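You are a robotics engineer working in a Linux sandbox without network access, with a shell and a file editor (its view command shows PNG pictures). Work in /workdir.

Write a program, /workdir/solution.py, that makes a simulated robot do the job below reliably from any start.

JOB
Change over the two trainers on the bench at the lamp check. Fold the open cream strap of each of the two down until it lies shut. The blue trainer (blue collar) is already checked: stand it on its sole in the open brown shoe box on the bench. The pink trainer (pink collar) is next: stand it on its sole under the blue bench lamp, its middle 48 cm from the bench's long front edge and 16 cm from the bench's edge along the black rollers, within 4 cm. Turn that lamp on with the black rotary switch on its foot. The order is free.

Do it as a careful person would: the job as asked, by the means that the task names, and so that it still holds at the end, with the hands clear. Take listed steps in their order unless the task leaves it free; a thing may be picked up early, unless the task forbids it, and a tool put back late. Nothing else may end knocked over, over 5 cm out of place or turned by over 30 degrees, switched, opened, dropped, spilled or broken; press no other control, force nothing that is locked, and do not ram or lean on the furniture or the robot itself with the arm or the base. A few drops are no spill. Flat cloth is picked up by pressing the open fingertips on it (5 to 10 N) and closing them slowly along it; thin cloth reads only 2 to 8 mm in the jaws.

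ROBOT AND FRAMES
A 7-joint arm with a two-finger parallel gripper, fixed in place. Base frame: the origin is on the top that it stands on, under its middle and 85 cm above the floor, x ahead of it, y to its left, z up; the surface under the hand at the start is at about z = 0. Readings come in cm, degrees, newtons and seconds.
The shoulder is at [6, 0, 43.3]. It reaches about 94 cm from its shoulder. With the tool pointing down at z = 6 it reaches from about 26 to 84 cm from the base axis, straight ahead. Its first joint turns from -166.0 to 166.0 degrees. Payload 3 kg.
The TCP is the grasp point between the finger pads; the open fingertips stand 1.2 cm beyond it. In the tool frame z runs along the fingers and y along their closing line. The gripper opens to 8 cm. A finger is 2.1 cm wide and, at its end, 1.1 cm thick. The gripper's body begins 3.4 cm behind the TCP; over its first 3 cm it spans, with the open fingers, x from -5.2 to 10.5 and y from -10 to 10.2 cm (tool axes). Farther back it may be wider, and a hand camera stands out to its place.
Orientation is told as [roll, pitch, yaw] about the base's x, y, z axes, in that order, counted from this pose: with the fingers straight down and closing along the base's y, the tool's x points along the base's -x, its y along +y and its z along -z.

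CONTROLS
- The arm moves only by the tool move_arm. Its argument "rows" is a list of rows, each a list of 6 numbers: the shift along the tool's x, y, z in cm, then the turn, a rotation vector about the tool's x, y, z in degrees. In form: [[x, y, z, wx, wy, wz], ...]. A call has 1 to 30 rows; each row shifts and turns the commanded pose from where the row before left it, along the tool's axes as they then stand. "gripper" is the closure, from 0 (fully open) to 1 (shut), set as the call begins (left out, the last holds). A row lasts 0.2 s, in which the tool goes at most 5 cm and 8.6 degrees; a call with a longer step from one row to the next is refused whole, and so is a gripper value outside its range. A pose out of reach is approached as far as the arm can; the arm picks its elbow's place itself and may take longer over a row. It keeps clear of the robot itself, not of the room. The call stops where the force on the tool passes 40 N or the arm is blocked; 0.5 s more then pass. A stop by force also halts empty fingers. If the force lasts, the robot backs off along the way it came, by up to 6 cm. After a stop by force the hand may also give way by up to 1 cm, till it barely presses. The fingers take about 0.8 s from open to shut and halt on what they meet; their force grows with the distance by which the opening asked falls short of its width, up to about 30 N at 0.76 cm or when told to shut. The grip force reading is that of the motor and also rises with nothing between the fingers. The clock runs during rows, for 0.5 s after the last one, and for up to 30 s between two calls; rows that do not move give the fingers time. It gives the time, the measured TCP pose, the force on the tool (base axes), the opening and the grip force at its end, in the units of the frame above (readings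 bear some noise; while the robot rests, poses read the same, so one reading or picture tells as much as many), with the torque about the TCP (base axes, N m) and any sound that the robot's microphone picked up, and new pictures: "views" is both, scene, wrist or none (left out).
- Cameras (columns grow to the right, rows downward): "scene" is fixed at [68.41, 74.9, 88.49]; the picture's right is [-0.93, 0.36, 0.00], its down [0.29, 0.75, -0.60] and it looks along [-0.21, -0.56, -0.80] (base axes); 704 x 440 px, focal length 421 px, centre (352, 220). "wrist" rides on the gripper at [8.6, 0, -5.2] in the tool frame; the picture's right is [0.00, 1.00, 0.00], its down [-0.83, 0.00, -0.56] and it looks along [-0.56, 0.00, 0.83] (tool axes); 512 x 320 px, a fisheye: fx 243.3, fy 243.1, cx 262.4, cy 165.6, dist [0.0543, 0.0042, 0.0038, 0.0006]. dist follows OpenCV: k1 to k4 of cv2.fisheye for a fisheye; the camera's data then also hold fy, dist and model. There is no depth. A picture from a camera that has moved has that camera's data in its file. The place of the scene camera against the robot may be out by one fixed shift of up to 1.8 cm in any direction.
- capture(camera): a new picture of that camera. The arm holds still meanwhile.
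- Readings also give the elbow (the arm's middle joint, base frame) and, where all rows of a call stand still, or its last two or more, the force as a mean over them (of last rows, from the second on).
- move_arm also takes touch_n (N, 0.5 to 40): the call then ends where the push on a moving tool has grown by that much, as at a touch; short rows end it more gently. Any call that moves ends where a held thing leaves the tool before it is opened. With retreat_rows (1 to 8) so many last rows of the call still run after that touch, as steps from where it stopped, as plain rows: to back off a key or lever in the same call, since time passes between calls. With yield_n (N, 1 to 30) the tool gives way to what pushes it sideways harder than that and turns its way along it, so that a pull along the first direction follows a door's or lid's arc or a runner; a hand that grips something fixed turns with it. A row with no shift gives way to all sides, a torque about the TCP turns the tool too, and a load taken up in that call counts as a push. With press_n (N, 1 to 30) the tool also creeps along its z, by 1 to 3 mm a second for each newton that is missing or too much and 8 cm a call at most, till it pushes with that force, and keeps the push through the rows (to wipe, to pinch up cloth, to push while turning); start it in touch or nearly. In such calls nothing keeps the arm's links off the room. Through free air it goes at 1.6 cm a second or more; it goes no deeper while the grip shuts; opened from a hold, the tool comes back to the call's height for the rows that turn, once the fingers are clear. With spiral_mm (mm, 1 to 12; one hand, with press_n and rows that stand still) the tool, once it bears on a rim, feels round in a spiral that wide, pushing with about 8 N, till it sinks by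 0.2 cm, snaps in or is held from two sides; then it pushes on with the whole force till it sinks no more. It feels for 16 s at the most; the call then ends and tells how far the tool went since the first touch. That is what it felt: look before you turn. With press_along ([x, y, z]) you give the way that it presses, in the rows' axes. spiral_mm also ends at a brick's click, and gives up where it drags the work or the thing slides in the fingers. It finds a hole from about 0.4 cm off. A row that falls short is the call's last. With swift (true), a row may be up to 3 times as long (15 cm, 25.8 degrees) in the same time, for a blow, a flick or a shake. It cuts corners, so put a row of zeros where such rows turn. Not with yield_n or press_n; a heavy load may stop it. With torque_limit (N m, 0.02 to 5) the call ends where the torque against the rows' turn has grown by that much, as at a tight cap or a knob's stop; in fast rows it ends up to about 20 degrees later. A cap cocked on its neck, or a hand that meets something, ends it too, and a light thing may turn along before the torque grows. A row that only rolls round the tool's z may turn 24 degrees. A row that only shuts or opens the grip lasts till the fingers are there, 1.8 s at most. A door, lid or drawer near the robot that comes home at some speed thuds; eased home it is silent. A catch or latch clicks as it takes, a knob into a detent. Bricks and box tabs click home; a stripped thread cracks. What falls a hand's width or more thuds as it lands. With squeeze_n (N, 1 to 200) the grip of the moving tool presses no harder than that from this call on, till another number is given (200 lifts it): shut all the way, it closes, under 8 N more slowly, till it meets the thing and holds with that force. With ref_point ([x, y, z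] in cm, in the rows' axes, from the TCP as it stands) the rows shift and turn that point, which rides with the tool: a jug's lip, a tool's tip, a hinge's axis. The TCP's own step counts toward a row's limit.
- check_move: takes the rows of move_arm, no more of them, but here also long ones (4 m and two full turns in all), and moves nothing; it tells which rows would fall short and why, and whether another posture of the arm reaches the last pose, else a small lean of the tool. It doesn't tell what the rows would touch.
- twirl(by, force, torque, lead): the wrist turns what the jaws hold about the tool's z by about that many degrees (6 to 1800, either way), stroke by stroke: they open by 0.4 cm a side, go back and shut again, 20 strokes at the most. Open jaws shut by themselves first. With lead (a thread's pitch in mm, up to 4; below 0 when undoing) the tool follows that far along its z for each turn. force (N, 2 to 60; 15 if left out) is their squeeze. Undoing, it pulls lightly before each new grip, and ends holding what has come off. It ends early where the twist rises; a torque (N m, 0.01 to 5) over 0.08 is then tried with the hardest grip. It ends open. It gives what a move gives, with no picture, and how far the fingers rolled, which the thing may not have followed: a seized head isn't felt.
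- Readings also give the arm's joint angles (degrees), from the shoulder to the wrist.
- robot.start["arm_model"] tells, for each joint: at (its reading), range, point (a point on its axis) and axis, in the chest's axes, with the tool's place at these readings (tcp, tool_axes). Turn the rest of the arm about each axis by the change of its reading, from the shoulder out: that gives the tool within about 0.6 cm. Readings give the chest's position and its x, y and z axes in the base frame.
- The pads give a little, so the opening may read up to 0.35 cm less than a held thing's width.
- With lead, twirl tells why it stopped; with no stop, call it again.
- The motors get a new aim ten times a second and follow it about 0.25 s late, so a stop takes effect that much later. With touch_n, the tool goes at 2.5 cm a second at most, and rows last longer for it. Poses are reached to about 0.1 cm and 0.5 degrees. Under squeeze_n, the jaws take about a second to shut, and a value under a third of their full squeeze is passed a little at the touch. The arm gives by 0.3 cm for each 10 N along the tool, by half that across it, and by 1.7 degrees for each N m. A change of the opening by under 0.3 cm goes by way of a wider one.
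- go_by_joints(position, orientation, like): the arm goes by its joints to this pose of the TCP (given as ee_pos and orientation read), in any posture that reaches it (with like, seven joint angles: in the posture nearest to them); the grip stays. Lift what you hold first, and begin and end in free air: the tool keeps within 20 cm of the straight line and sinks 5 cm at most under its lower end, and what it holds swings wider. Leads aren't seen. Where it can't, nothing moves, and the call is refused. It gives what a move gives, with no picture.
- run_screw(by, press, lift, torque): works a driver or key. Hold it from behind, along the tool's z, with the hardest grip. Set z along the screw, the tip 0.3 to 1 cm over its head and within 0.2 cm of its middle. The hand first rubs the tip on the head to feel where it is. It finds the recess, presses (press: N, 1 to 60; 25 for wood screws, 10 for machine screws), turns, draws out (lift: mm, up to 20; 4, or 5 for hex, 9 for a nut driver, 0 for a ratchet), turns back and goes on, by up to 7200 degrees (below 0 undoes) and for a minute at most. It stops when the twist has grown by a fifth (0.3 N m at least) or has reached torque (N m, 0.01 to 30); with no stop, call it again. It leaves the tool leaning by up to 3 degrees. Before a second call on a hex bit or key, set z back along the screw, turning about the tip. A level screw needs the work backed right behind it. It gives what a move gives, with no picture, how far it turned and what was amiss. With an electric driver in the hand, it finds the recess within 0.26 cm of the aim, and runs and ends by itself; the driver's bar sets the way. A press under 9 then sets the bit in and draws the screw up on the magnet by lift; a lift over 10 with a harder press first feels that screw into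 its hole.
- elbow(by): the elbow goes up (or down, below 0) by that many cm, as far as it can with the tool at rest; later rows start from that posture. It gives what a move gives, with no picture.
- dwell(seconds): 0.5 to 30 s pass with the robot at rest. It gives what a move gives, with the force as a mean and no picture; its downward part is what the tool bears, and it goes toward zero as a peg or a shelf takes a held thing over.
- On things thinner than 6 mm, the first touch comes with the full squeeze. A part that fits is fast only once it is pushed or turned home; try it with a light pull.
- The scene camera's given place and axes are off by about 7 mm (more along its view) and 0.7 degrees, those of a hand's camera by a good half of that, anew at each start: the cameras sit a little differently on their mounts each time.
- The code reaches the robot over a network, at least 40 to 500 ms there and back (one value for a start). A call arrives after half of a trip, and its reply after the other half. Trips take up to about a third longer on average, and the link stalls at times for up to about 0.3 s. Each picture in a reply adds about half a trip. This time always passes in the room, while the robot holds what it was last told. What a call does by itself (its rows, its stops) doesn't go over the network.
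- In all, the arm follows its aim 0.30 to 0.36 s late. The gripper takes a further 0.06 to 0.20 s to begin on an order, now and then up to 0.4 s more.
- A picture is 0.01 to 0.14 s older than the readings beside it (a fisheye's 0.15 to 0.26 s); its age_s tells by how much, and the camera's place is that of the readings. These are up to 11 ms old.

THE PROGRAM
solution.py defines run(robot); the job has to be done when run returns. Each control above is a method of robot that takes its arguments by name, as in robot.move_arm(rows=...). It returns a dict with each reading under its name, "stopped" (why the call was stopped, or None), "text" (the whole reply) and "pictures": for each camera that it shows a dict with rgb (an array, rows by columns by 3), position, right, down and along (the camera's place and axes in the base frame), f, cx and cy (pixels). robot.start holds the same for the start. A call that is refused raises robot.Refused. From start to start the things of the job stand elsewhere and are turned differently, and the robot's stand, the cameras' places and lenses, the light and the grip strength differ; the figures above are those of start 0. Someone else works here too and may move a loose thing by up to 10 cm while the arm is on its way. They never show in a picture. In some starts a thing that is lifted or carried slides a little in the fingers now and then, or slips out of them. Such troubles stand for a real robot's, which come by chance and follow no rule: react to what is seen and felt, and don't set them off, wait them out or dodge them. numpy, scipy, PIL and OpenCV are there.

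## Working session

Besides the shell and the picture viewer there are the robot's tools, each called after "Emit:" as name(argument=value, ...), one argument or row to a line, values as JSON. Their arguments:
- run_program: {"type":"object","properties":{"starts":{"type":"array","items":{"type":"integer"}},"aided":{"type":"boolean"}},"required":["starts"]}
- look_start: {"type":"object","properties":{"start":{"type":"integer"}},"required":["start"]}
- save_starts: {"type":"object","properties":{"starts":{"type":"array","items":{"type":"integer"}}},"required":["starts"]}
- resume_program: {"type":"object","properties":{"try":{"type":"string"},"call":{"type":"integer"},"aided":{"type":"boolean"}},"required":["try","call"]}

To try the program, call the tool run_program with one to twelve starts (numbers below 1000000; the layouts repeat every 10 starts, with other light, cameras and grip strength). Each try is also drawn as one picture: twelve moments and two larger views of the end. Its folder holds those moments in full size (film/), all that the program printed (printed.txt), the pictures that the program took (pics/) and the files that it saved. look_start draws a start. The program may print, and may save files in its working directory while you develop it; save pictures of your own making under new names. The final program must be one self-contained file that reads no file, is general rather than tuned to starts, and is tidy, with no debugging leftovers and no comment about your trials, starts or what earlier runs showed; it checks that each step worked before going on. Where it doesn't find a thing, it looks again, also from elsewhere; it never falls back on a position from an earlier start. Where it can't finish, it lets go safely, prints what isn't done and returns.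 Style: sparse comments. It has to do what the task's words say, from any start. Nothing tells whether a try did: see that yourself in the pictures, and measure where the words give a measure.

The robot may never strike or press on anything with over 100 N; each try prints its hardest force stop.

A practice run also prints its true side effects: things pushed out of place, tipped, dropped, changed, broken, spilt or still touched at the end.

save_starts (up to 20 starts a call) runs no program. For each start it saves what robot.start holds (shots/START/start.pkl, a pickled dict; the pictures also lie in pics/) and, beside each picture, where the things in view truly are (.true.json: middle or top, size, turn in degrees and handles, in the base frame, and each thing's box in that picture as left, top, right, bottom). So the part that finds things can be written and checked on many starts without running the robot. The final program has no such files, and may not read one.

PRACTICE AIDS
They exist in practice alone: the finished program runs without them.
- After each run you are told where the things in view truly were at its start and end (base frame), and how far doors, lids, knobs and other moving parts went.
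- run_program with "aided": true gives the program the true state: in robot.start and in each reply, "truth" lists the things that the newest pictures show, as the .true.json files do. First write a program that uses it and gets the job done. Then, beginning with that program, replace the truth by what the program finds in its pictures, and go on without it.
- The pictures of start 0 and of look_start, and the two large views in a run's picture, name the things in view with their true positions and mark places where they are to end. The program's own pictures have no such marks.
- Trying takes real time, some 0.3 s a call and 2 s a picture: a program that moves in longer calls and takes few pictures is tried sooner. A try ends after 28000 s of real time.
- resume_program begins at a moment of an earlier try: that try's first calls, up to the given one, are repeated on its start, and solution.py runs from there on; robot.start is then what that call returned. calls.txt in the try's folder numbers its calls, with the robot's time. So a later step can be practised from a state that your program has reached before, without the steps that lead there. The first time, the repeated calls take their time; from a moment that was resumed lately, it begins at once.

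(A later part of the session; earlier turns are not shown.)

```bash
cd /workdir; wc -l src/*.py dev/*.py; cat src/a_geometry.py src/b_shapes.py
```

```text
  117 src/a_geometry.py
   61 src/b_shapes.py
  195 src/c_arm.py
  116 src/d_look.py
  154 src/d_see.py
  101 src/d_world.py
  241 src/e_job.py
   44 dev/arm0.py
   27 dev/bundle.py
   30 dev/calib.py
   69 dev/common.py
    7 dev/data.py
   37 dev/dv.py
   33 dev/hull.py
   14 dev/knobfit.py
   27 dev/knobplan.py
   18 dev/knobplan2.py
   32 dev/knobplan3.py
   20 dev/lampfit.py
   43 dev/lib0.py
   14 dev/main1.py
    9 dev/main2.py
   42 dev/refine.py
   16 dev/t_mount.py
   18 dev/t_start.py
   49 dev/truth_world.py
 1534 total
"""Changes over two trainers at the lamp check. Lengths are in cm, angles in degrees."""
import cv2
import numpy as np
from scipy.interpolate import CubicSpline
from scipy.ndimage import map_coordinates
from scipy.sparse.csgraph import dijkstra
from scipy.spatial.transform import Rotation

X, Y, Z = np.eye(3)
FINGERS_DOWN = np.diag([-1.0, 1.0, -1.0])


class Trouble(Exception):
    """A step did not work."""


class NoWay(Trouble):
    """The arm has no room for a step."""


# ---------------------------------------------------------------- geometry

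def unit(v):
    return v / np.linalg.norm(v, axis=-1, keepdims=True)


def wrap(angle):
    return (angle + 180) % 360 - 180


def turn(axis, degrees):
    k = np.cross(np.eye(3), unit(np.asarray(axis, float)))
    t = np.radians(np.asarray(degrees, float))[..., None, None]
    return np.eye(3) + np.sin(t) * k + (1 - np.cos(t)) * (k @ k)


def pose(place, rotation=np.eye(3)):
    T = np.tile(np.eye(4), np.shape(place)[:-1] + (1, 1))
    T[..., :3, :3], T[..., :3, 3] = rotation, place
    return T


def level(x, y, yaw, z=0.0):
    return pose(np.stack(np.broadcast_arrays(x, y, z), -1), turn(Z, yaw))


def nudge(x):
    """The pose of a small shift and turn, given as six numbers."""
    return pose(x[:3], Rotation.from_rotvec(np.radians(x[3:6])).as_matrix())


def shifted(T, by):
    return pose(T[:3, 3] + by, T[:3, :3])


def moved(T, points):
    return np.asarray(points, float) @ T[:3, :3].T + T[:3, 3]


def inverse(T):
    return np.linalg.inv(T)


def heading(T):
    return np.degrees(np.arctan2(T[1, 0], T[0, 0]))


def tilt(T):
    return np.degrees(np.arccos(np.clip(T[2, 2], -1, 1)))


def apart(A, B, reach=8.0):
    """How far a thing of that half length has moved between two poses."""
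    angle = np.arccos(np.clip(((A[..., :3, :3] * B[:3, :3]).sum((-1, -2)) - 1) / 2, -1, 1))
    return np.linalg.norm(A[..., :3, 3] - B[:3, 3], axis=-1) + reach * angle


def hand(yaw, lean=0.0, roll=0.0):
    """Tool axes: fingers down, camera toward yaw, the wrist leaning away from the camera."""
    return turn(Z, yaw + 180) @ turn(Y, lean) @ turn(X, roll) @ FINGERS_DOWN


def grid(*ranges):
    return np.stack(np.meshgrid(*ranges, indexing="ij"), -1).reshape(-1, len(ranges)).astype(float)


def block(x, y, z, rounding=0.0):
    """An upright prism from its spans: middle x, y, heading, half sizes, rounding, bottom, top."""
    return [np.mean(x), np.mean(y), 0, np.ptp(x) / 2 - rounding, np.ptp(y) / 2 - rounding, rounding, *z]


def column(x, y, radius, z):
    return [x, y, 0, 0, 0, radius, *z]


def placed(T, prisms):
    prisms = np.array(prisms, float)
    prisms[:, :2] = moved(T, prisms[:, :3] * [1, 1, 0])[:, :2]
    prisms[:, 2] += heading(T)
    return prisms


def gaps(centres, radii, prisms):
    """The least distance from each set of balls to the prisms."""
    least = np.full(len(centres), np.inf)
    x, y, z = np.moveaxis(centres.astype(np.float32), -1, 0).copy()
    for cx, cy, yaw, hx, hy, rounding, low, high in np.asarray(prisms).tolist():
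        c, s = float(np.cos(np.radians(yaw))), float(np.sin(np.radians(yaw)))
        u = np.abs(c * (x - cx) + s * (y - cy)) - hx
        v = np.abs(c * (y - cy) - s * (x - cx)) - hy
        side = np.hypot(np.maximum(u, 0), np.maximum(v, 0)) + np.minimum(np.maximum(u, v), 0) - rounding
        over = np.maximum(low - z, z - high)
        d = np.hypot(np.maximum(side, 0), np.maximum(over, 0)) + np.minimum(np.maximum(side, over), 0)
        least = np.minimum(least, (d - radii).min(1))
    return least


# ---------------------------------------------------------------- shapes of the things

# Bench frame: the origin is the corner of the front edge and the edge along the rollers,
# x points across the rollers and y out over the front edge.
PINK_GOAL = np.array([-16.0, -48.0, 0.0])
LAMP_FOOT = np.array([-15.5, -72.0, 0.0])
BENCH = [
    block((-200, 200), (-120, -86), (0, 200)),      # wall
    block((29, 200), (-86, -25), (0, 120)),         # dryer
    block((7.5, 31), (-43, -24), (26.5, 56)),       # control cabinet
    block((0, 30), (-86, -28), (0, 0.6)),           # rollers
    block((0.5, 4.5), (-30.5, -27), (0, 3.5)),      # roller stop
    column(-5, -68, 3.1, (0, 15.3)),                # water bottle
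    column(-5, -78, 4.5, (0, 9)),                   # tin
    column(-32.5, -69, 3.6, (0, 5.2)),              # cup
    block((-62, -29), (-86, -73), (0, 22)),         # bottles
    block((-62, -35), (-73, -57), (0, 3)),          # small tools
]
# Lamp frame: the origin is on the bench under the switch plate.
LAMP = [
    block((-4.7, 4.7), (-10, 0), (0, 8.7)),
    column(0, -5, 1.0, (0, 43)),
    block((-1, 1), (-5, 21), (40.5, 48)),
    column(0, 22, 4.4, (38.7, 47.5)),
]
KNOB = np.array([0.0, 0.0, 4.3])

BOX_HALF = np.array([14.0, 11.75])
BOX_HEIGHT, BOX_FLOOR = 15.0, 0.4
BOX = [block((s * 13.7, s * 14), (-11.75, 11.75), (0, BOX_HEIGHT)) for s in (-1, 1)] + \
      [block((-14, 14), (s * 11.45, s * 11.75), (0, BOX_HEIGHT)) for s in (-1, 1)]

# Trainer frame: the origin is under its middle, x points to the toe.
TRAINER = [block((-11.8, 11.8), (-4.9, 4.9), (0, 6.5), 3.5),
           block((-11.8, 3.5), (-3.6, 3.6), (0, 11), 2.5),
           block((-11, -0.5), (-2.5, 2.5), (0, 13.3), 1.5)]
OPEN_STRAP = [block((-3, 3), (-8.7, -3), (6, 13.4), 1.0)]
TRAINER_BALLS = np.array([[-8.1, 0, 3.6, 3.6], [-4, 0, 4.2, 4.2], [0, 0, 4.4, 4.4], [4, -1.2, 3.6, 3.6],
                          [4, 1.2, 3.6, 3.6], [8.5, 0, 3.3, 3.3], [-8.5, 0, 9, 3.2], [-2, 0, 9, 3.5]])
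HINGE = np.array([-2.1, -3.44, 7.6])
HINGE_AXIS = np.array([0.777, 0.0, -0.63])
STRAP_UP = np.cross(HINGE_AXIS, Y)
STRAP_RADIUS = 3.6

STAND = [block((-22, 16.5), (-14, 24.5), (0, 10.5)), column(-17, 18, 4.5, (0, 200))]
TRUNK = [column(6, 0, 8, (0, 50)), block((-10, 14), (-10, 10), (0, 24), 6)]
HAND_BALLS = np.vstack([
    grid((-1, 1), np.linspace(-9, 9, 9), (-4.6, -6.7, -8.8), [1.2]),
    [[8.6, 0, -5.6, 2.3], [6, 0, -7.5, 2], [3.5, 0, -9, 2], [-3.4, 0, -5.4, 1.9], [-3.8, -3.8, -12.5, 3.4],
     [0, 0, -13.5, 4.7], [0, 0, -17, 4.7], [0, 0, -21, 4.9], [0, 0, -24.7, 5.1]]])


def finger_balls(opening):
    return np.array([[0, side * (opening / 2 + out), z, 1.0] for side in (-1, 1)
                     for out, z in ((0.2, 0.2), (0.6, -1.3), (1.6, -2.8))])


def riding_balls(T, balls):
    return np.column_stack([moved(T, balls[:, :3]), balls[:, 3]])
```

```bash
cd /workdir; cat src/c_arm.py
```

```text
# ---------------------------------------------------------------- planning

class Chain:
    """The arm's kinematics, for many postures at once."""

    def __init__(self, start):
        model = start["arm_model"]
        chest, axes = np.array(start["chest position"]), np.array(start["chest axes"])
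        self.at = np.array(model["at"])
        self.low, self.high = (np.array(model["range"]) + [5, -5]).T
        self.points = np.array(model["point"]) @ axes + chest
        self.axes = np.array(model["axis"]) @ axes
        self.tcp = np.array(model["tcp"]) @ axes + chest
        self.tool = (np.array(model["tool_axes"]) @ axes).T

    def forward(self, q):
        R, t = np.tile(np.eye(3), (len(q), 1, 1)), np.zeros((len(q), 3))
        points, axes = [], []
        for i in range(7):
            points.append(R @ self.points[i] + t)
            axes.append(R @ self.axes[i])
            R = R @ turn(self.axes[i], q[:, i] - self.at[i])
            t = points[-1] - R @ self.points[i]
        return R @ self.tcp + t, R @ self.tool, np.stack(points, 1), np.stack(axes, 1)

    def solve(self, targets, q, rounds):
        for _ in range(rounds):
            tcp, tool, points, axes = self.forward(q)
            twist = Rotation.from_matrix(targets[:, :3, :3] @ tool.transpose(0, 2, 1)).as_rotvec()
            error = np.hstack([(targets[:, :3, 3] - tcp) / 30, twist])
            J = np.concatenate([np.cross(axes, tcp[:, None] - points) / 30, axes], 2)
            step = (J @ np.linalg.solve(J.transpose(0, 2, 1) @ J + 1e-3 * np.eye(6), error[..., None]))[..., 0]
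            step /= np.maximum(1, 2 * np.abs(step).max(1, keepdims=True))
            q = np.clip(q + np.degrees(step), self.low, self.high)
        return q, np.linalg.norm(error, axis=1) < 4e-3

    def seeds(self, targets, random):
        n = len(targets)
        wrist = targets[:, :3, 3] - 20 * targets[:, :3, 2] - self.points[0]
        bearing = np.degrees(np.arctan2(wrist[:, 1], wrist[:, 0]))
        yaw = np.degrees(np.arctan2(-targets[:, 0, 1], targets[:, 1, 1]))
        swing = random.normal(0, 40, n)
        roll = np.where(random.random(n) < 0.35, random.uniform(-150, 150, n), random.normal(0, 25, n))
        last = wrap(bearing - yaw - roll + 45 + random.normal(0, 25, n)) - 45
        q = np.column_stack([bearing + swing, random.uniform(-35, 55, n), random.normal(-swing, 20),
                             np.full(n, 125), roll, np.full(n, 45), last])
        return np.clip(q, self.low, self.high)

    def balls(self, q, extra):
        """Centres and radii of balls that cover the arm, the hand and the extra balls that ride on the tool."""
        tcp, tool, points, axes = self.forward(q)
        shoulder, upper, elbow, wrist = (points[:, i] for i in (1, 2, 3, 5))
        hinge, forearm, side = axes[:, 3], axes[:, 4], axes[:, 5]
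        links = [(shoulder + k * (upper - shoulder), 6.8) for k in (0.3, 0.55, 0.8)]
        links += [(elbow + k * hinge, 6.6) for k in (-5, 5)]
        links += [(wrist - back * forearm + out * side, r) for back, out, r in (
            (33, 0, 6.3), (26, 0, 6), (20, 4, 5.5), (14, 7.5, 4.3), (7, 8.5, 4.6), (0, 7.5, 5.6), (0, 0, 5.6))]
        riders = np.vstack([HAND_BALLS, extra])
        centres = np.concatenate([np.stack([c for c, _ in links], 1),
                                  riders[:, :3] @ tool.transpose(0, 2, 1) + tcp[:, None]], 1)
        return centres, np.r_[[r for _, r in links], riders[:, 3]].astype(np.float32)

    def clearance(self, q, prisms, extra):
        centres, radii = self.balls(q, extra)
        outer, outer_radii = centres[:, 8:], radii[8:]
        own = np.linalg.norm(outer[:, :, None] - centres[:, None, :2], axis=3).min(2) - outer_radii - 8
        return np.min([gaps(centres, radii, np.vstack([prisms, STAND])), (centres[..., 2] - radii).min(1) + 1,
                       gaps(outer, outer_radii, TRUNK) - 1, own.min(1)], 0)

    def strain(self, q):
        """A cost for postures near a joint's end, with a straight wrist or with the elbow far out."""
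        near_end = np.maximum(0, 15 - np.minimum(q - self.low, self.high - q)).sum(1)
        return 0.12 * near_end + 0.08 * np.maximum(0, 15 - q[:, 5]) + 0.01 * np.abs(q[:, [2, 4]]).sum(1)


class Planner:
    WEIGHTS = np.array([1, 1, 0.8, 0.8, 0.5, 0.5, 0.35])

    def __init__(self, chain):
        self.chain = chain
        self.random = np.random.default_rng(0)

    def postures(self, strokes, prisms, extra, need, tries=14):
        """Postures from which strokes (equally long lists of tool poses) run clear: stroke, posture, cost."""
        index = np.repeat(np.arange(len(strokes)), tries)
        strokes = np.array(strokes)
        first, good = self.chain.solve(strokes[index, 0], self.chain.seeds(strokes[index, 0], self.random), 25)
        q, room, strain = first, np.full(len(index), np.inf), np.zeros(len(index))
        for k in range(strokes.shape[1]):
            index, first, q, room, strain = (a[good] for a in (index, first, q, room, strain))
            if not len(index):
                return index, first, strain
            before = q
            q, good = self.chain.solve(strokes[index, k], q, 5)
            room = np.minimum(room, self.chain.clearance(q, prisms, extra))
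            strain = np.maximum(strain, self.chain.strain(q))
            good &= (room > need) & (np.abs(q - before).max(1) < 30)
        cost = strain + 1.2 * np.maximum(0, need + 2.5 - room)
        return index[good], first[good], cost[good]

    def distance(self, a, b):
        return np.linalg.norm((a - b) * self.WEIGHTS, axis=-1)

    def path(self, start, goal, prisms, extra, stops, allowed=None, margin=2.2):
        """Postures from start to goal, joined by clear straight lines in joint space, or None."""
        ends = np.array([start, goal])
        end_room = self.chain.clearance(ends, prisms, extra)

        def clear(q):
            leaving = end_room - 0.25 + 0.04 * self.distance(q[:, None], ends)
            good = self.chain.clearance(q, prisms, extra) > np.minimum(margin, leaving.min(1))
            return good & allowed(*self.chain.forward(q)[:2]) if allowed else good

        def line_clear(a, b):
            return clear(np.linspace(a, b, int(self.distance(a, b) / 1.5) + 3)[1:-1]).all()

        if line_clear(start, goal):
            return [goal]
        far, found = self.chain.solve(stops, self.chain.seeds(stops, self.random), 25)
        near = np.repeat(ends, 60, 0) + self.random.normal(0, 1, (120, 7)) * self.random.uniform(4, 20, (120, 1))
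        tcp, tool = self.chain.forward(ends)[:2]
        beside = np.array([pose(p + self.random.normal([0, 0, 5], 7), R) for p, R in zip(tcp, tool) for _ in range(40)])
        beside, reached = self.chain.solve(beside, np.repeat(ends, 40, 0), 10)
        nodes = np.vstack([far[found], np.clip(near, self.chain.low, self.chain.high), beside[reached]])
        nodes = np.vstack([ends, nodes[clear(nodes)]])
        lengths = self.distance(nodes[:, None], nodes) + 12 + 6 * self.chain.strain(nodes)
        checked = set()
        for _ in range(500):
            total, before = dijkstra(lengths, indices=0, return_predecessors=True)
            if np.isinf(total[1]):
                break
            route = [1]
            while route[0]:
                route.insert(0, before[route[0]])
            for i, j in zip(route, route[1:]):
                if (i, j) not in checked and not line_clear(nodes[i], nodes[j]):
                    lengths[i, j] = lengths[j, i] = 0
                    break
                checked.add((i, j))
            else:
                return list(nodes[route[1:]])
        return None


# ---------------------------------------------------------------- the arm

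class Arm:
    def __init__(self, robot):
        self.robot = robot
        self.chain = Chain(robot.start)
        self.sounds = ""
        self.read(robot.start)

    def read(self, reply):
        self.reply = reply
        self.q = np.array(reply["joint angles"], float)
        self.opening = reply["grip_width"]
        rotation = Rotation.from_euler("xyz", reply["orientation"], degrees=True).as_matrix()
        self.pose = pose(reply["ee_pos"], rotation @ FINGERS_DOWN)
        self.sounds += " " + str(reply.get("heard") or "")
        return reply["stopped"]

    def follow(self, poses, step=2.0, **options):
        """Moves the tool along straight lines; tells why it stopped early, if it did."""
        rows, at = [], self.pose
        for target in poses:
            twist = Rotation.from_matrix(at[:3, :3].T @ target[:3, :3]).as_rotvec()
            shift = target[:3, 3] - at[:3, 3]
            n = int(max(np.linalg.norm(shift) / step, np.degrees(np.linalg.norm(twist)) / 4)) + 1
            for k in range(n):
                axes = at[:3, :3] @ Rotation.from_rotvec(twist * k / n).as_matrix()
                rows.append(np.r_[axes.T @ shift / n, np.degrees(twist) / n].tolist())
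            at = target
        for i in range(0, len(rows), 30):
            stopped = self.read(self.robot.move_arm(rows=rows[i:i + 30], **options))
            if stopped:
                return stopped
        return None

    def shift(self, by, **options):
        return self.follow([shifted(self.pose, by)], **options)

    def swing(self, q):
        tcp, tool = self.chain.forward(q[None])[:2]
        angles = Rotation.from_matrix(tool[0] @ FINGERS_DOWN).as_euler("xyz", degrees=True)
        return self.read(self.robot.go_by_joints(position=tcp[0].tolist(), orientation=angles.tolist(), like=q.tolist()))

    def grip(self, opening):
        self.read(self.robot.move_arm(rows=[[0] * 6], gripper=1 - opening / 8))

    def force(self):
        self.read(self.robot.dwell(seconds=0.6))
        return np.array(self.reply.get("mean force", self.reply["ft_force"]))
```

```bash
cd /workdir; cat src/d_look.py src/d_see.py src/d_world.py
```

```text
# ---------------------------------------------------------------- looks of the things

LIGHT, DARK, BROWN, GREEN, YELLOW, BLUE, PINK = range(7)
BORDER = np.dtype([("place", "3f4"), ("side", "3f4"), ("normal", "3f4"), ("width", "f4"), ("colour", "i4")])


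def border(corners, normal, colour, width, spacing, smooth=False):
    """Spots along a line on a surface that shows a colour to the line's left, for that width at least."""
    corners = np.array(corners, float)
    way = np.r_[0, np.cumsum(np.linalg.norm(np.diff(corners, axis=0), axis=1))]
    steps = np.linspace(0, way[-1], int(way[-1] / spacing) + 2)
    line = CubicSpline(way, corners)(steps) if smooth else np.array([np.interp(steps, way, c) for c in corners.T]).T
    spots = np.zeros(len(line) - 1, BORDER)
    spots["place"] = (line[1:] + line[:-1]) / 2
    spots["normal"] = normal(spots["place"]) if callable(normal) else normal
    spots["side"] = unit(np.cross(spots["normal"], np.diff(line, axis=0)))
    spots["width"], spots["colour"] = width, colour
    return spots


def patch(middle, right, up, colour, width, spacing, sides="brtl"):
    """The bottom, right, top and left borders of a rectangle, given by its middle and half sides."""
    corners = np.array(middle) + np.array([[-1, -1], [1, -1], [1, 1], [-1, 1], [-1, -1]]) @ np.array([right, up])
    return np.concatenate([border(corners[k:k + 2], unit(np.cross(right, up)), colour, width, spacing)
                           for k in range(4) if "brtl"[k] in sides])


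def disc(middle, right, up, colour, width, spacing):
    angles = np.linspace(0, 2 * np.pi, 17)[:, None]
    return border(middle + np.cos(angles) * right + np.sin(angles) * up, unit(np.cross(right, up)), colour, width, spacing)


def outline(middle, half, height, colour, width, spacing):
    """The edges at which a standing block of one colour ends against what lies behind it."""
    parts = []
    for out in (X, Y, -X, -Y):
        right = np.cross(Z, out)
        left_foot, right_foot = (np.r_[middle, 0] + (out + way * right) * np.r_[half, 0] for way in (-1, 1))
        for corners, slope, normal in (([left_foot, right_foot], -Z, out + 0.2 * Z),
                                       ([right_foot + height * Z, left_foot + height * Z], Z, 0.3 * Z - out),
                                       ([right_foot, right_foot + height * Z], right, out - right),
                                       ([left_foot + height * Z, left_foot], -right, out + right)):
            parts.append(border(corners, unit(normal), colour, width, spacing if slope[2] else 2 * spacing))
            parts[-1]["side"] = -unit(out + slope)
    return np.concatenate(parts)


def carried(T, spots):
    spots = spots.copy()
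    spots["place"] = moved(T, spots["place"])
    spots["side"], spots["normal"] = spots["side"] @ T[:3, :3].T, spots["normal"] @ T[:3, :3].T
    return spots


def with_mirror(spots):
    return np.concatenate([spots, carried(np.diag([1.0, -1, 1, 1]), spots)])


def trainer_look(collar_colour):
    def outward(places):
        return unit(places - np.clip(places, [-7.5, 0, 3], [7, 0, 3]))

    def sideways(places):
        return unit(outward(places) * [1, 1, 0] + 0.15 * Z)

    collar = [[-2.2, 0, 12.1], [-2.7, 1.7, 11.1], [-4.5, 2.4, 10.2], [-7.3, 2.8, 9.6], [-9.5, 2.1, 10.3], [-10.6, 0, 11]]
    tongue = [[-3.7, 2.35, 10], [-1.6, 2.25, 9.5], [0.3, 1.9, 8.6], [4.7, 1.7, 6.9]]
    lace_panel = [[5.6, 3.4, 5.35], [1, 3.4, 6.7], [-3.9, 3.1, 8.1]]
    vamp = [[5.85, 0, 6.55], [5.7, 1.9, 6.3], [5.7, 3.3, 5.4]]
    toe = [[8, 3.3, 4.2], [10.1, 1.8, 4.7], [10.7, 0, 4.6]]
    sole = [[-10.7, 0, 3.3], [-9, 2.4, 3.8], [-5.5, 3.3, 4], [-2.3, 3.7, 2.8], [3.4, 4.3, 2.65], [7, 4.1, 3.1]]
    return with_mirror(np.concatenate([
        border(collar, Z, collar_colour, 1.2, 0.5, True), border(tongue, outward, LIGHT, 1.0, 0.7, True),
        border(lace_panel, outward, LIGHT, 1.0, 0.8, True), border(vamp, outward, LIGHT, 0.8, 0.5, True),
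        border(toe, outward, LIGHT, 1.6, 0.5, True), border(sole, sideways, LIGHT, 1.6, 1.0, True)]))


def strap_look():
    """The two edges of a shut strap where it crosses the dark tongue."""
    middle = HINGE + 3.44 * Y
    arc = [middle + 3.65 * (np.cos(a) * STRAP_UP + np.sin(a) * Y) for a in np.linspace(-0.5, 0.5, 7)]
    return np.concatenate([border(line, lambda places: unit(places - middle), LIGHT, 0.8, 0.3)
                           for line in (arc + 1.1 * HINGE_AXIS, arc[::-1] - 1.1 * HINGE_AXIS)])


def bench_look():
    return np.concatenate([
        border([[20, 0.2, 0], [-70, 0.2, 0]], Z, LIGHT, 4, 2.5),
        border([[-70, 0.3, 0], [20, 0.3, 0]], Z, GREEN, 4, 2.5),
        border([[0, -29, 0], [0, -85, 0]], Z, DARK, 4, 1.2),
        border([[28, -29, 0], [5, -29, 0]], Z, DARK, 3, 1.5),
        border([[6, -85, 0], [28, -85, 0]], Z, DARK, 3, 1.5),
        outline([2.1, -28.4], [1.5, 0.6], 5.1, YELLOW, 1.2, 1.2),
        *[disc(np.array([x, -26.7, z]), -1.7 * X, 1.7 * Z, DARK, 1.5, 1.0)
          for x, z in ((11.6, 34), (11.6, 42.5), (18.8, 42.5))]])


def lamp_look():
    return np.concatenate([
        patch([0, 0.05, 4.3], -3.4 * X, 3.95 * Z, LIGHT, 0.9, 0.7, "rtl"),
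        disc(KNOB + 0.4 * Y, -1.5 * X, 1.5 * Z, DARK, 1.2, 0.6)])


def fingers_look(opening):
    """The borders of the dark finger pads, in the tool frame."""
    y = opening / 2
    return with_mirror(np.concatenate([
        border([[1.0, y + 0.83, 0.95], [1.05, y + 0.81, -0.6]], X, LIGHT, 0.25, 0.05),
        border([[1.06, y + 0.7, -0.63], [-0.62, y + 0.7, -0.62]], -Z, LIGHT, 0.25, 0.15),
        border([[1.0, y + 0.05, 0.95], [1.0, y + 0.8, 0.95]], X, LIGHT, 0.25, 0.15)]))


def box_look():
    return outline([0, 0], BOX_HALF, BOX_HEIGHT, BROWN, 3, 1.2)


# ---------------------------------------------------------------- seeing

def colour_maps(rgb):
    logs = np.log(cv2.GaussianBlur(rgb.astype(np.float32), (0, 0), 0.6) + 8)
    light = logs.mean(2)
    red, yellow = logs[..., 0] - logs[..., 1], logs[..., 1] - logs[..., 2]
    grey = (np.hypot(red, yellow) < 0.3) & (light > 4.2) & (logs.max(2) < 5.5)
    if grey.mean() > 0.02:
        red, yellow = red - np.median(red[grey]), yellow - np.median(yellow[grey])

    def over(value, low, high):
        return np.clip((value - low) / (high - low), 0, 1)

    return np.stack([1.3 * light, -1.3 * light,
                     over(yellow, 0.12, 0.3) * over(red, 0.03, 0.12) * over(red - yellow, 0.15, 0.0) * over(yellow - red, 0.8, 0.55),
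                     over(-red, 0.08, 0.4),
                     over(yellow, 0.5, 1.0),
                     over(-red - yellow, 0.15, 0.45) * over(-yellow, 0, 0.08),
                     over(red, 0.12, 0.33) * over(red - yellow, 0.03, 0.18) * over(red, 1.1, 0.8)])


class Picture:
    def __init__(self, data, error=np.zeros(6)):
        self.data = data
        self.given = pose(data["position"], np.column_stack([data["right"], data["down"], data["along"]]))
        self.camera = self.given @ nudge(error)
        self.maps = colour_maps(data["rgb"])
        self.free = np.zeros(self.maps.shape[1:], np.uint8)
        self.free[1:-1, 1:-1] = 1

    def pixels(self, points):
        """Where points, given in the camera's frame, appear."""
        x, y, z = np.moveaxis(points, -1, 0)
        data = self.data
        if "dist" in data:
            r = np.hypot(x, y) + 1e-6
            angle = np.arctan2(r, z)
            scale = angle * np.polyval(np.float32([*data["dist"][::-1], 1]), angle * angle) / r
        else:
            scale = 1 / np.maximum(z, 0.1)
        return np.stack([data["f"] * scale * x + data["cx"], data.get("fy", data["f"]) * scale * y + data["cy"]], -1)

    def cover(self, balls):
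        """Leaves out the parts of the picture that these balls hide."""
        for centre, radius in zip(moved(inverse(self.camera), balls[:, :3]), balls[:, 3]):
            distance = np.linalg.norm(centre)
            if centre[2] > 0 and distance > 2 * radius:
                middle = np.clip(self.pixels(centre), -5000, 5000)
                cv2.circle(self.free, middle.astype(int).tolist(), int(self.data["f"] * radius / distance), 0, -1)

    def cells(self, uv):
        height, width = self.free.shape
        return np.clip(uv[..., 1] + 0.5, 0, height - 1).astype(np.int32) * width + \
            np.clip(uv[..., 0] + 0.5, 0, width - 1).astype(np.int32)

    def contrast(self, spots, poses, width):
        """For each pose of a thing and each spot: how well the border shows there, and how much the spot counts."""
        T = (inverse(self.camera) @ np.asarray(poses)).astype(np.float32)
        offset = spots["side"] * np.minimum(spots["width"], width)[:, None]
        rotation, place = T[:, :3, :3].transpose(0, 2, 1), T[:, None, :3, 3]
        inner, outer = (self.cells(self.pixels((spots["place"] + way * offset) @ rotation + place)) for way in (1, -1))
        eye = -place @ T[:, :3, :3] - spots["place"]
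        facing = np.einsum("kni,ni->kn", eye, spots["normal"]) / np.linalg.norm(eye, axis=2)
        first = spots["colour"] * self.free.size
        step = self.maps.take(first + inner) - self.maps.take(first + outer)
        return np.clip(step, -0.5, 1), np.clip(4 * facing - 0.4, 0, 1) * self.free.take(inner) * self.free.take(outer)

    def match(self, spots, poses, width):
        """For each pose: the contrast of the spots in view, summed, and their number."""
        parts = [self.contrast(spots, poses[i:i + 2000], width) for i in range(0, len(poses), 2000)]
        return np.hstack([[(step * weight).sum(1), weight.sum(1)] for step, weight in parts])

    def shows(self, colour, points):
        """Whether that colour lies at or near each point."""
        near = cv2.dilate(self.maps[colour], np.ones((15, 15), np.uint8))
        return (near * self.free).take(self.cells(self.pixels(moved(inverse(self.camera), points)))) > 0.5

    def borders(self, spots, T, reach):
        """Seeks each spot's border within reach: the pixel where it is, the way across it and its weight."""
        T = inverse(self.camera) @ T
        points = moved(T, spots["place"])
        uv = self.pixels(points)
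        side = self.pixels(moved(T, spots["place"] + 0.1 * spots["side"])) - uv
        along = self.pixels(moved(T, spots["place"] + 0.1 * np.cross(spots["side"], spots["normal"]))) - uv
        across = unit(along[:, ::-1] * [1, -1] + 1e-9)
        across *= np.sign((across * side).sum(1, keepdims=True))
        distance = np.linalg.norm(points, axis=1)
        steps = np.linspace(-1, 1, 21) * np.maximum(3.0, reach * self.data["f"] / distance)[:, None]
        line = uv[:, None] + steps[..., None] * across[:, None]
        values = map_coordinates(self.maps, [np.repeat(spots["colour"], 21), *line.reshape(-1, 2).T[::-1]], order=1)
        rise = np.maximum(0, np.diff(values.reshape(-1, 21))) * np.hanning(22)[1:-1]
        middle = (rise ** 3 * (steps[:, 1:] + steps[:, :-1]) / 2).sum(1) / ((rise ** 3).sum(1) + 1e-9)
        facing = -(points * (spots["normal"] @ T[:3, :3].T)).sum(1) / distance
        weight = np.clip(4 * facing - 0.4, 0, 1) * self.free.take(self.cells(line[:, 4:-4])).min(1)
        sharp = np.lib.stride_tricks.sliding_window_view(rise, 5, 1).sum(2).max(1)
        return uv + middle[:, None] * across, across, weight * np.clip(sharp / 0.4, 0, 1) ** 2


def fit(views, doubt, reaches):
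    """Finds the numbers x that put borders where the pictures show them.

    Each view is a picture, spots and a function of x that gives their thing's pose; doubt is how large x may be.
    """
    doubt = np.asarray(doubt, float)
    x = np.zeros(len(doubt))
    for reach in reaches:
        found = [picture.borders(spots, where(x), reach) for picture, spots, where in views]

        def misses(x):
            return np.concatenate([
                ((picture.pixels(moved(inverse(picture.camera) @ where(x), spots["place"])) - uv) * across).sum(1)
                for (picture, spots, where), (uv, across, _) in zip(views, found)])

        weight = np.concatenate([w for _, _, w in found])
        miss = misses(x)
        J = np.column_stack([(misses(x + 0.01 * d) - miss) / 0.01 for d in np.diag(doubt)])
        step, noise = np.zeros(len(x)), 0.5 + 1.5 * reach
        for _ in range(5):
            w = weight / (1 + ((miss + J @ step) / noise) ** 2) / (2 * noise) ** 2
            step = -np.linalg.solve(J.T @ (w[:, None] * J) + np.eye(len(x)), J.T @ (w * miss) + x / doubt)
        x = x + step * doubt
    return x


def likeness(pictures, spots, poses, width=0.5):
    """Near 1 where a thing at that pose explains the pictures, near 0 where it does not or is out of view."""
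    total, count = sum(picture.match(spots, poses, width) for picture in pictures)
    return total / (count + 0.12 * len(spots))


def peaks(poses, scores, number, reach):
    scores = scores.copy()
    for _ in range(min(number, len(poses))):
        best = poses[scores.argmax()]
        scores[apart(poses, best, reach) < 0.6 * reach] = -1
        yield best


def settle(picture, spots, guess, doubt, pivot=np.eye(4)):
    """The likeness and pose of the best fit near a guess; it shifts and turns at the pivot."""
    def where(x):
        return guess @ pivot @ nudge(x) @ inverse(pivot)

    T = where(fit([(picture, spots, where)], doubt, (1.6, 1.0, 0.6, 0.4)))
    return likeness([picture], spots, [T])[0], T


def search(picture, spots, poses, doubt, pivot=np.eye(4)):
    if not len(poses):
        return 0.0, None
    guesses = peaks(poses, likeness([picture], spots[::2], poses, 1.3), 4, 6)
    return max((settle(picture, spots, guess, doubt, pivot) for guess in guesses), key=lambda found: found[0])


MOUNT = pose([8.63, 0, -5.13], [[0, -0.827, -0.5621], [1, 0, 0], [0, -0.5621, 0.827]])
FLAT = np.array([2, 2, 0.01, 0.01, 0.01, 12])
TRAINERS = ("blue", "pink")
COLOURS = {"blue": BLUE, "pink": PINK, "box": BROWN}
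COLLAR = np.array([-6.5, 0, 10.5])


class World:
    """What is known of the bench and the things on it, in the base frame."""

    def __init__(self, arm):
        self.arm = arm
        self.errors = {"scene": np.zeros(6), "wrist": np.zeros(6)}
        self.mount_likeness = 0.0
        self.survey = []
        self.bench = None
        self.poses = {}
        self.shut = set()
        self.held = self.in_hand = None

    def riders(self):
        fingers = finger_balls(self.arm.opening)
        return np.vstack([fingers, riding_balls(self.in_hand, TRAINER_BALLS)]) if self.held else fingers

    def picture(self, camera, data):
        if camera == "wrist" and not self.held and self.mount_likeness < 0.9:
            self.calibrate_hand(data)
        picture = Picture(data, self.errors[camera])
        centres, radii = self.arm.chain.balls(self.arm.q[None], finger_balls(self.arm.opening))
        balls = np.column_stack([centres[0], radii])
        picture.cover(balls[-6:] if camera == "wrist" else balls + [0, 0, 0, 0.6])
        return picture

    def calibrate_hand(self, data):
        """Tells from the fingers how the hand camera really sits."""
        picture, spots = Picture(data), fingers_look(self.arm.opening)
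        picture.camera = MOUNT
        shifts = grid(*[np.arange(-1.2, 1.21, 0.15)] * 2, np.arange(-1.25, 1.3, 0.25))
        scores = likeness([picture], spots, MOUNT @ pose(-shifts) @ inverse(MOUNT), 0.25)
        guess = np.r_[shifts[np.argmax(scores - 0.05 * (shifts ** 2).sum(1))], 0, 0, 0]

        def tool(x):
            return MOUNT @ inverse(nudge(guess + x)) @ inverse(MOUNT)

        x = fit([(picture, spots, tool)], [0.5] * 3 + [0.2] * 3, (0.2, 0.1, 0.1))
        score = likeness([picture], spots, [tool(x)], 0.15)[0] / 0.89
        if score > max(0.6, self.mount_likeness):
            self.mount_likeness, self.errors["wrist"] = score, guess + x

    def find_bench(self, pictures):
        """Fits the bench, and how the fixed camera really sits, to all pictures so far; tells how well it fits."""
        self.survey += pictures.items()
        spots = np.concatenate([bench_look(), carried(pose(LAMP_FOOT), lamp_look())])
        seen = [picture for _, picture in self.survey]
        for camera, picture in self.survey:
            picture.camera = picture.given @ nudge(self.errors[camera])
        guesses = [self.bench]
        if self.bench is None:
            poses = inverse(level(*grid(range(-85, -25, 3), range(-66, -10, 3), range(0, 360, 3)).T))
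            guesses = peaks(poses, likeness(seen, bench_look()[::2], poses, 4), 5, 10)
        fits = []
        for guess in guesses:
            def bench(x):
                return guess @ pose([-10, -40, 0]) @ level(*x[:3]) @ pose([10, 40, 0])

            def as_seen(camera, picture):
                if camera == "wrist":
                    return bench
                return lambda x: picture.camera @ inverse(picture.given @ nudge(x[3:])) @ bench(x)

            views = [(picture, spots, as_seen(camera, picture)) for camera, picture in self.survey]
            x = fit(views, [5, 5, 5, 1.2, 1.2, 1.2, 0.5, 0.5, 0.5], (5, 4, 3, 2, 1.5, 1, 0.7, 0.5))
            total, count = sum(picture.match(spots, [where(x)], 0.8)[:, 0] for picture, _, where in views)
            fits.append((total / (count + 30), bench(x), x[3:]))
        score, bench, error = max(fits, key=lambda found: found[0])
        if score > 0.25:
            self.bench, self.errors["scene"] = bench, error
            self.poses["lamp"] = bench @ pose(LAMP_FOOT)
            for camera, picture in self.survey:
                picture.camera = picture.given @ nudge(self.errors[camera])
        return score

    def look_of(self, name):
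        if name in TRAINERS:
            return np.concatenate([trainer_look(COLOURS[name])] + [strap_look()] * (name in self.shut))
        return box_look() if name == "box" else lamp_look()

    def places(self, name, picture):
        """The poses on the bench that the colours in the picture leave open for a thing."""
        if name == "box":
            poses, mark = level(*grid(range(-45, 40, 2), range(-60, 4, 2), range(0, 180, 6)).T), 7 * Z
        else:
            poses, mark = level(*grid(np.arange(-50, 35, 1.2), np.arange(-76, 4, 1.2), range(0, 360, 10)).T), COLLAR
        return self.bench @ poses[picture.shows(COLOURS[name], moved(self.bench, poses[:, :3] @ np.r_[mark, 1]))]

    def locate(self, name, picture):
        spots = self.look_of(name)
        score, T = settle(picture, spots, self.poses[name], FLAT) if name in self.poses else (0.0, None)
        if score < 0.45:
            score, T = max((score, T), search(picture, spots, self.places(name, picture), FLAT), key=lambda found: found[0])
        return score, T
```

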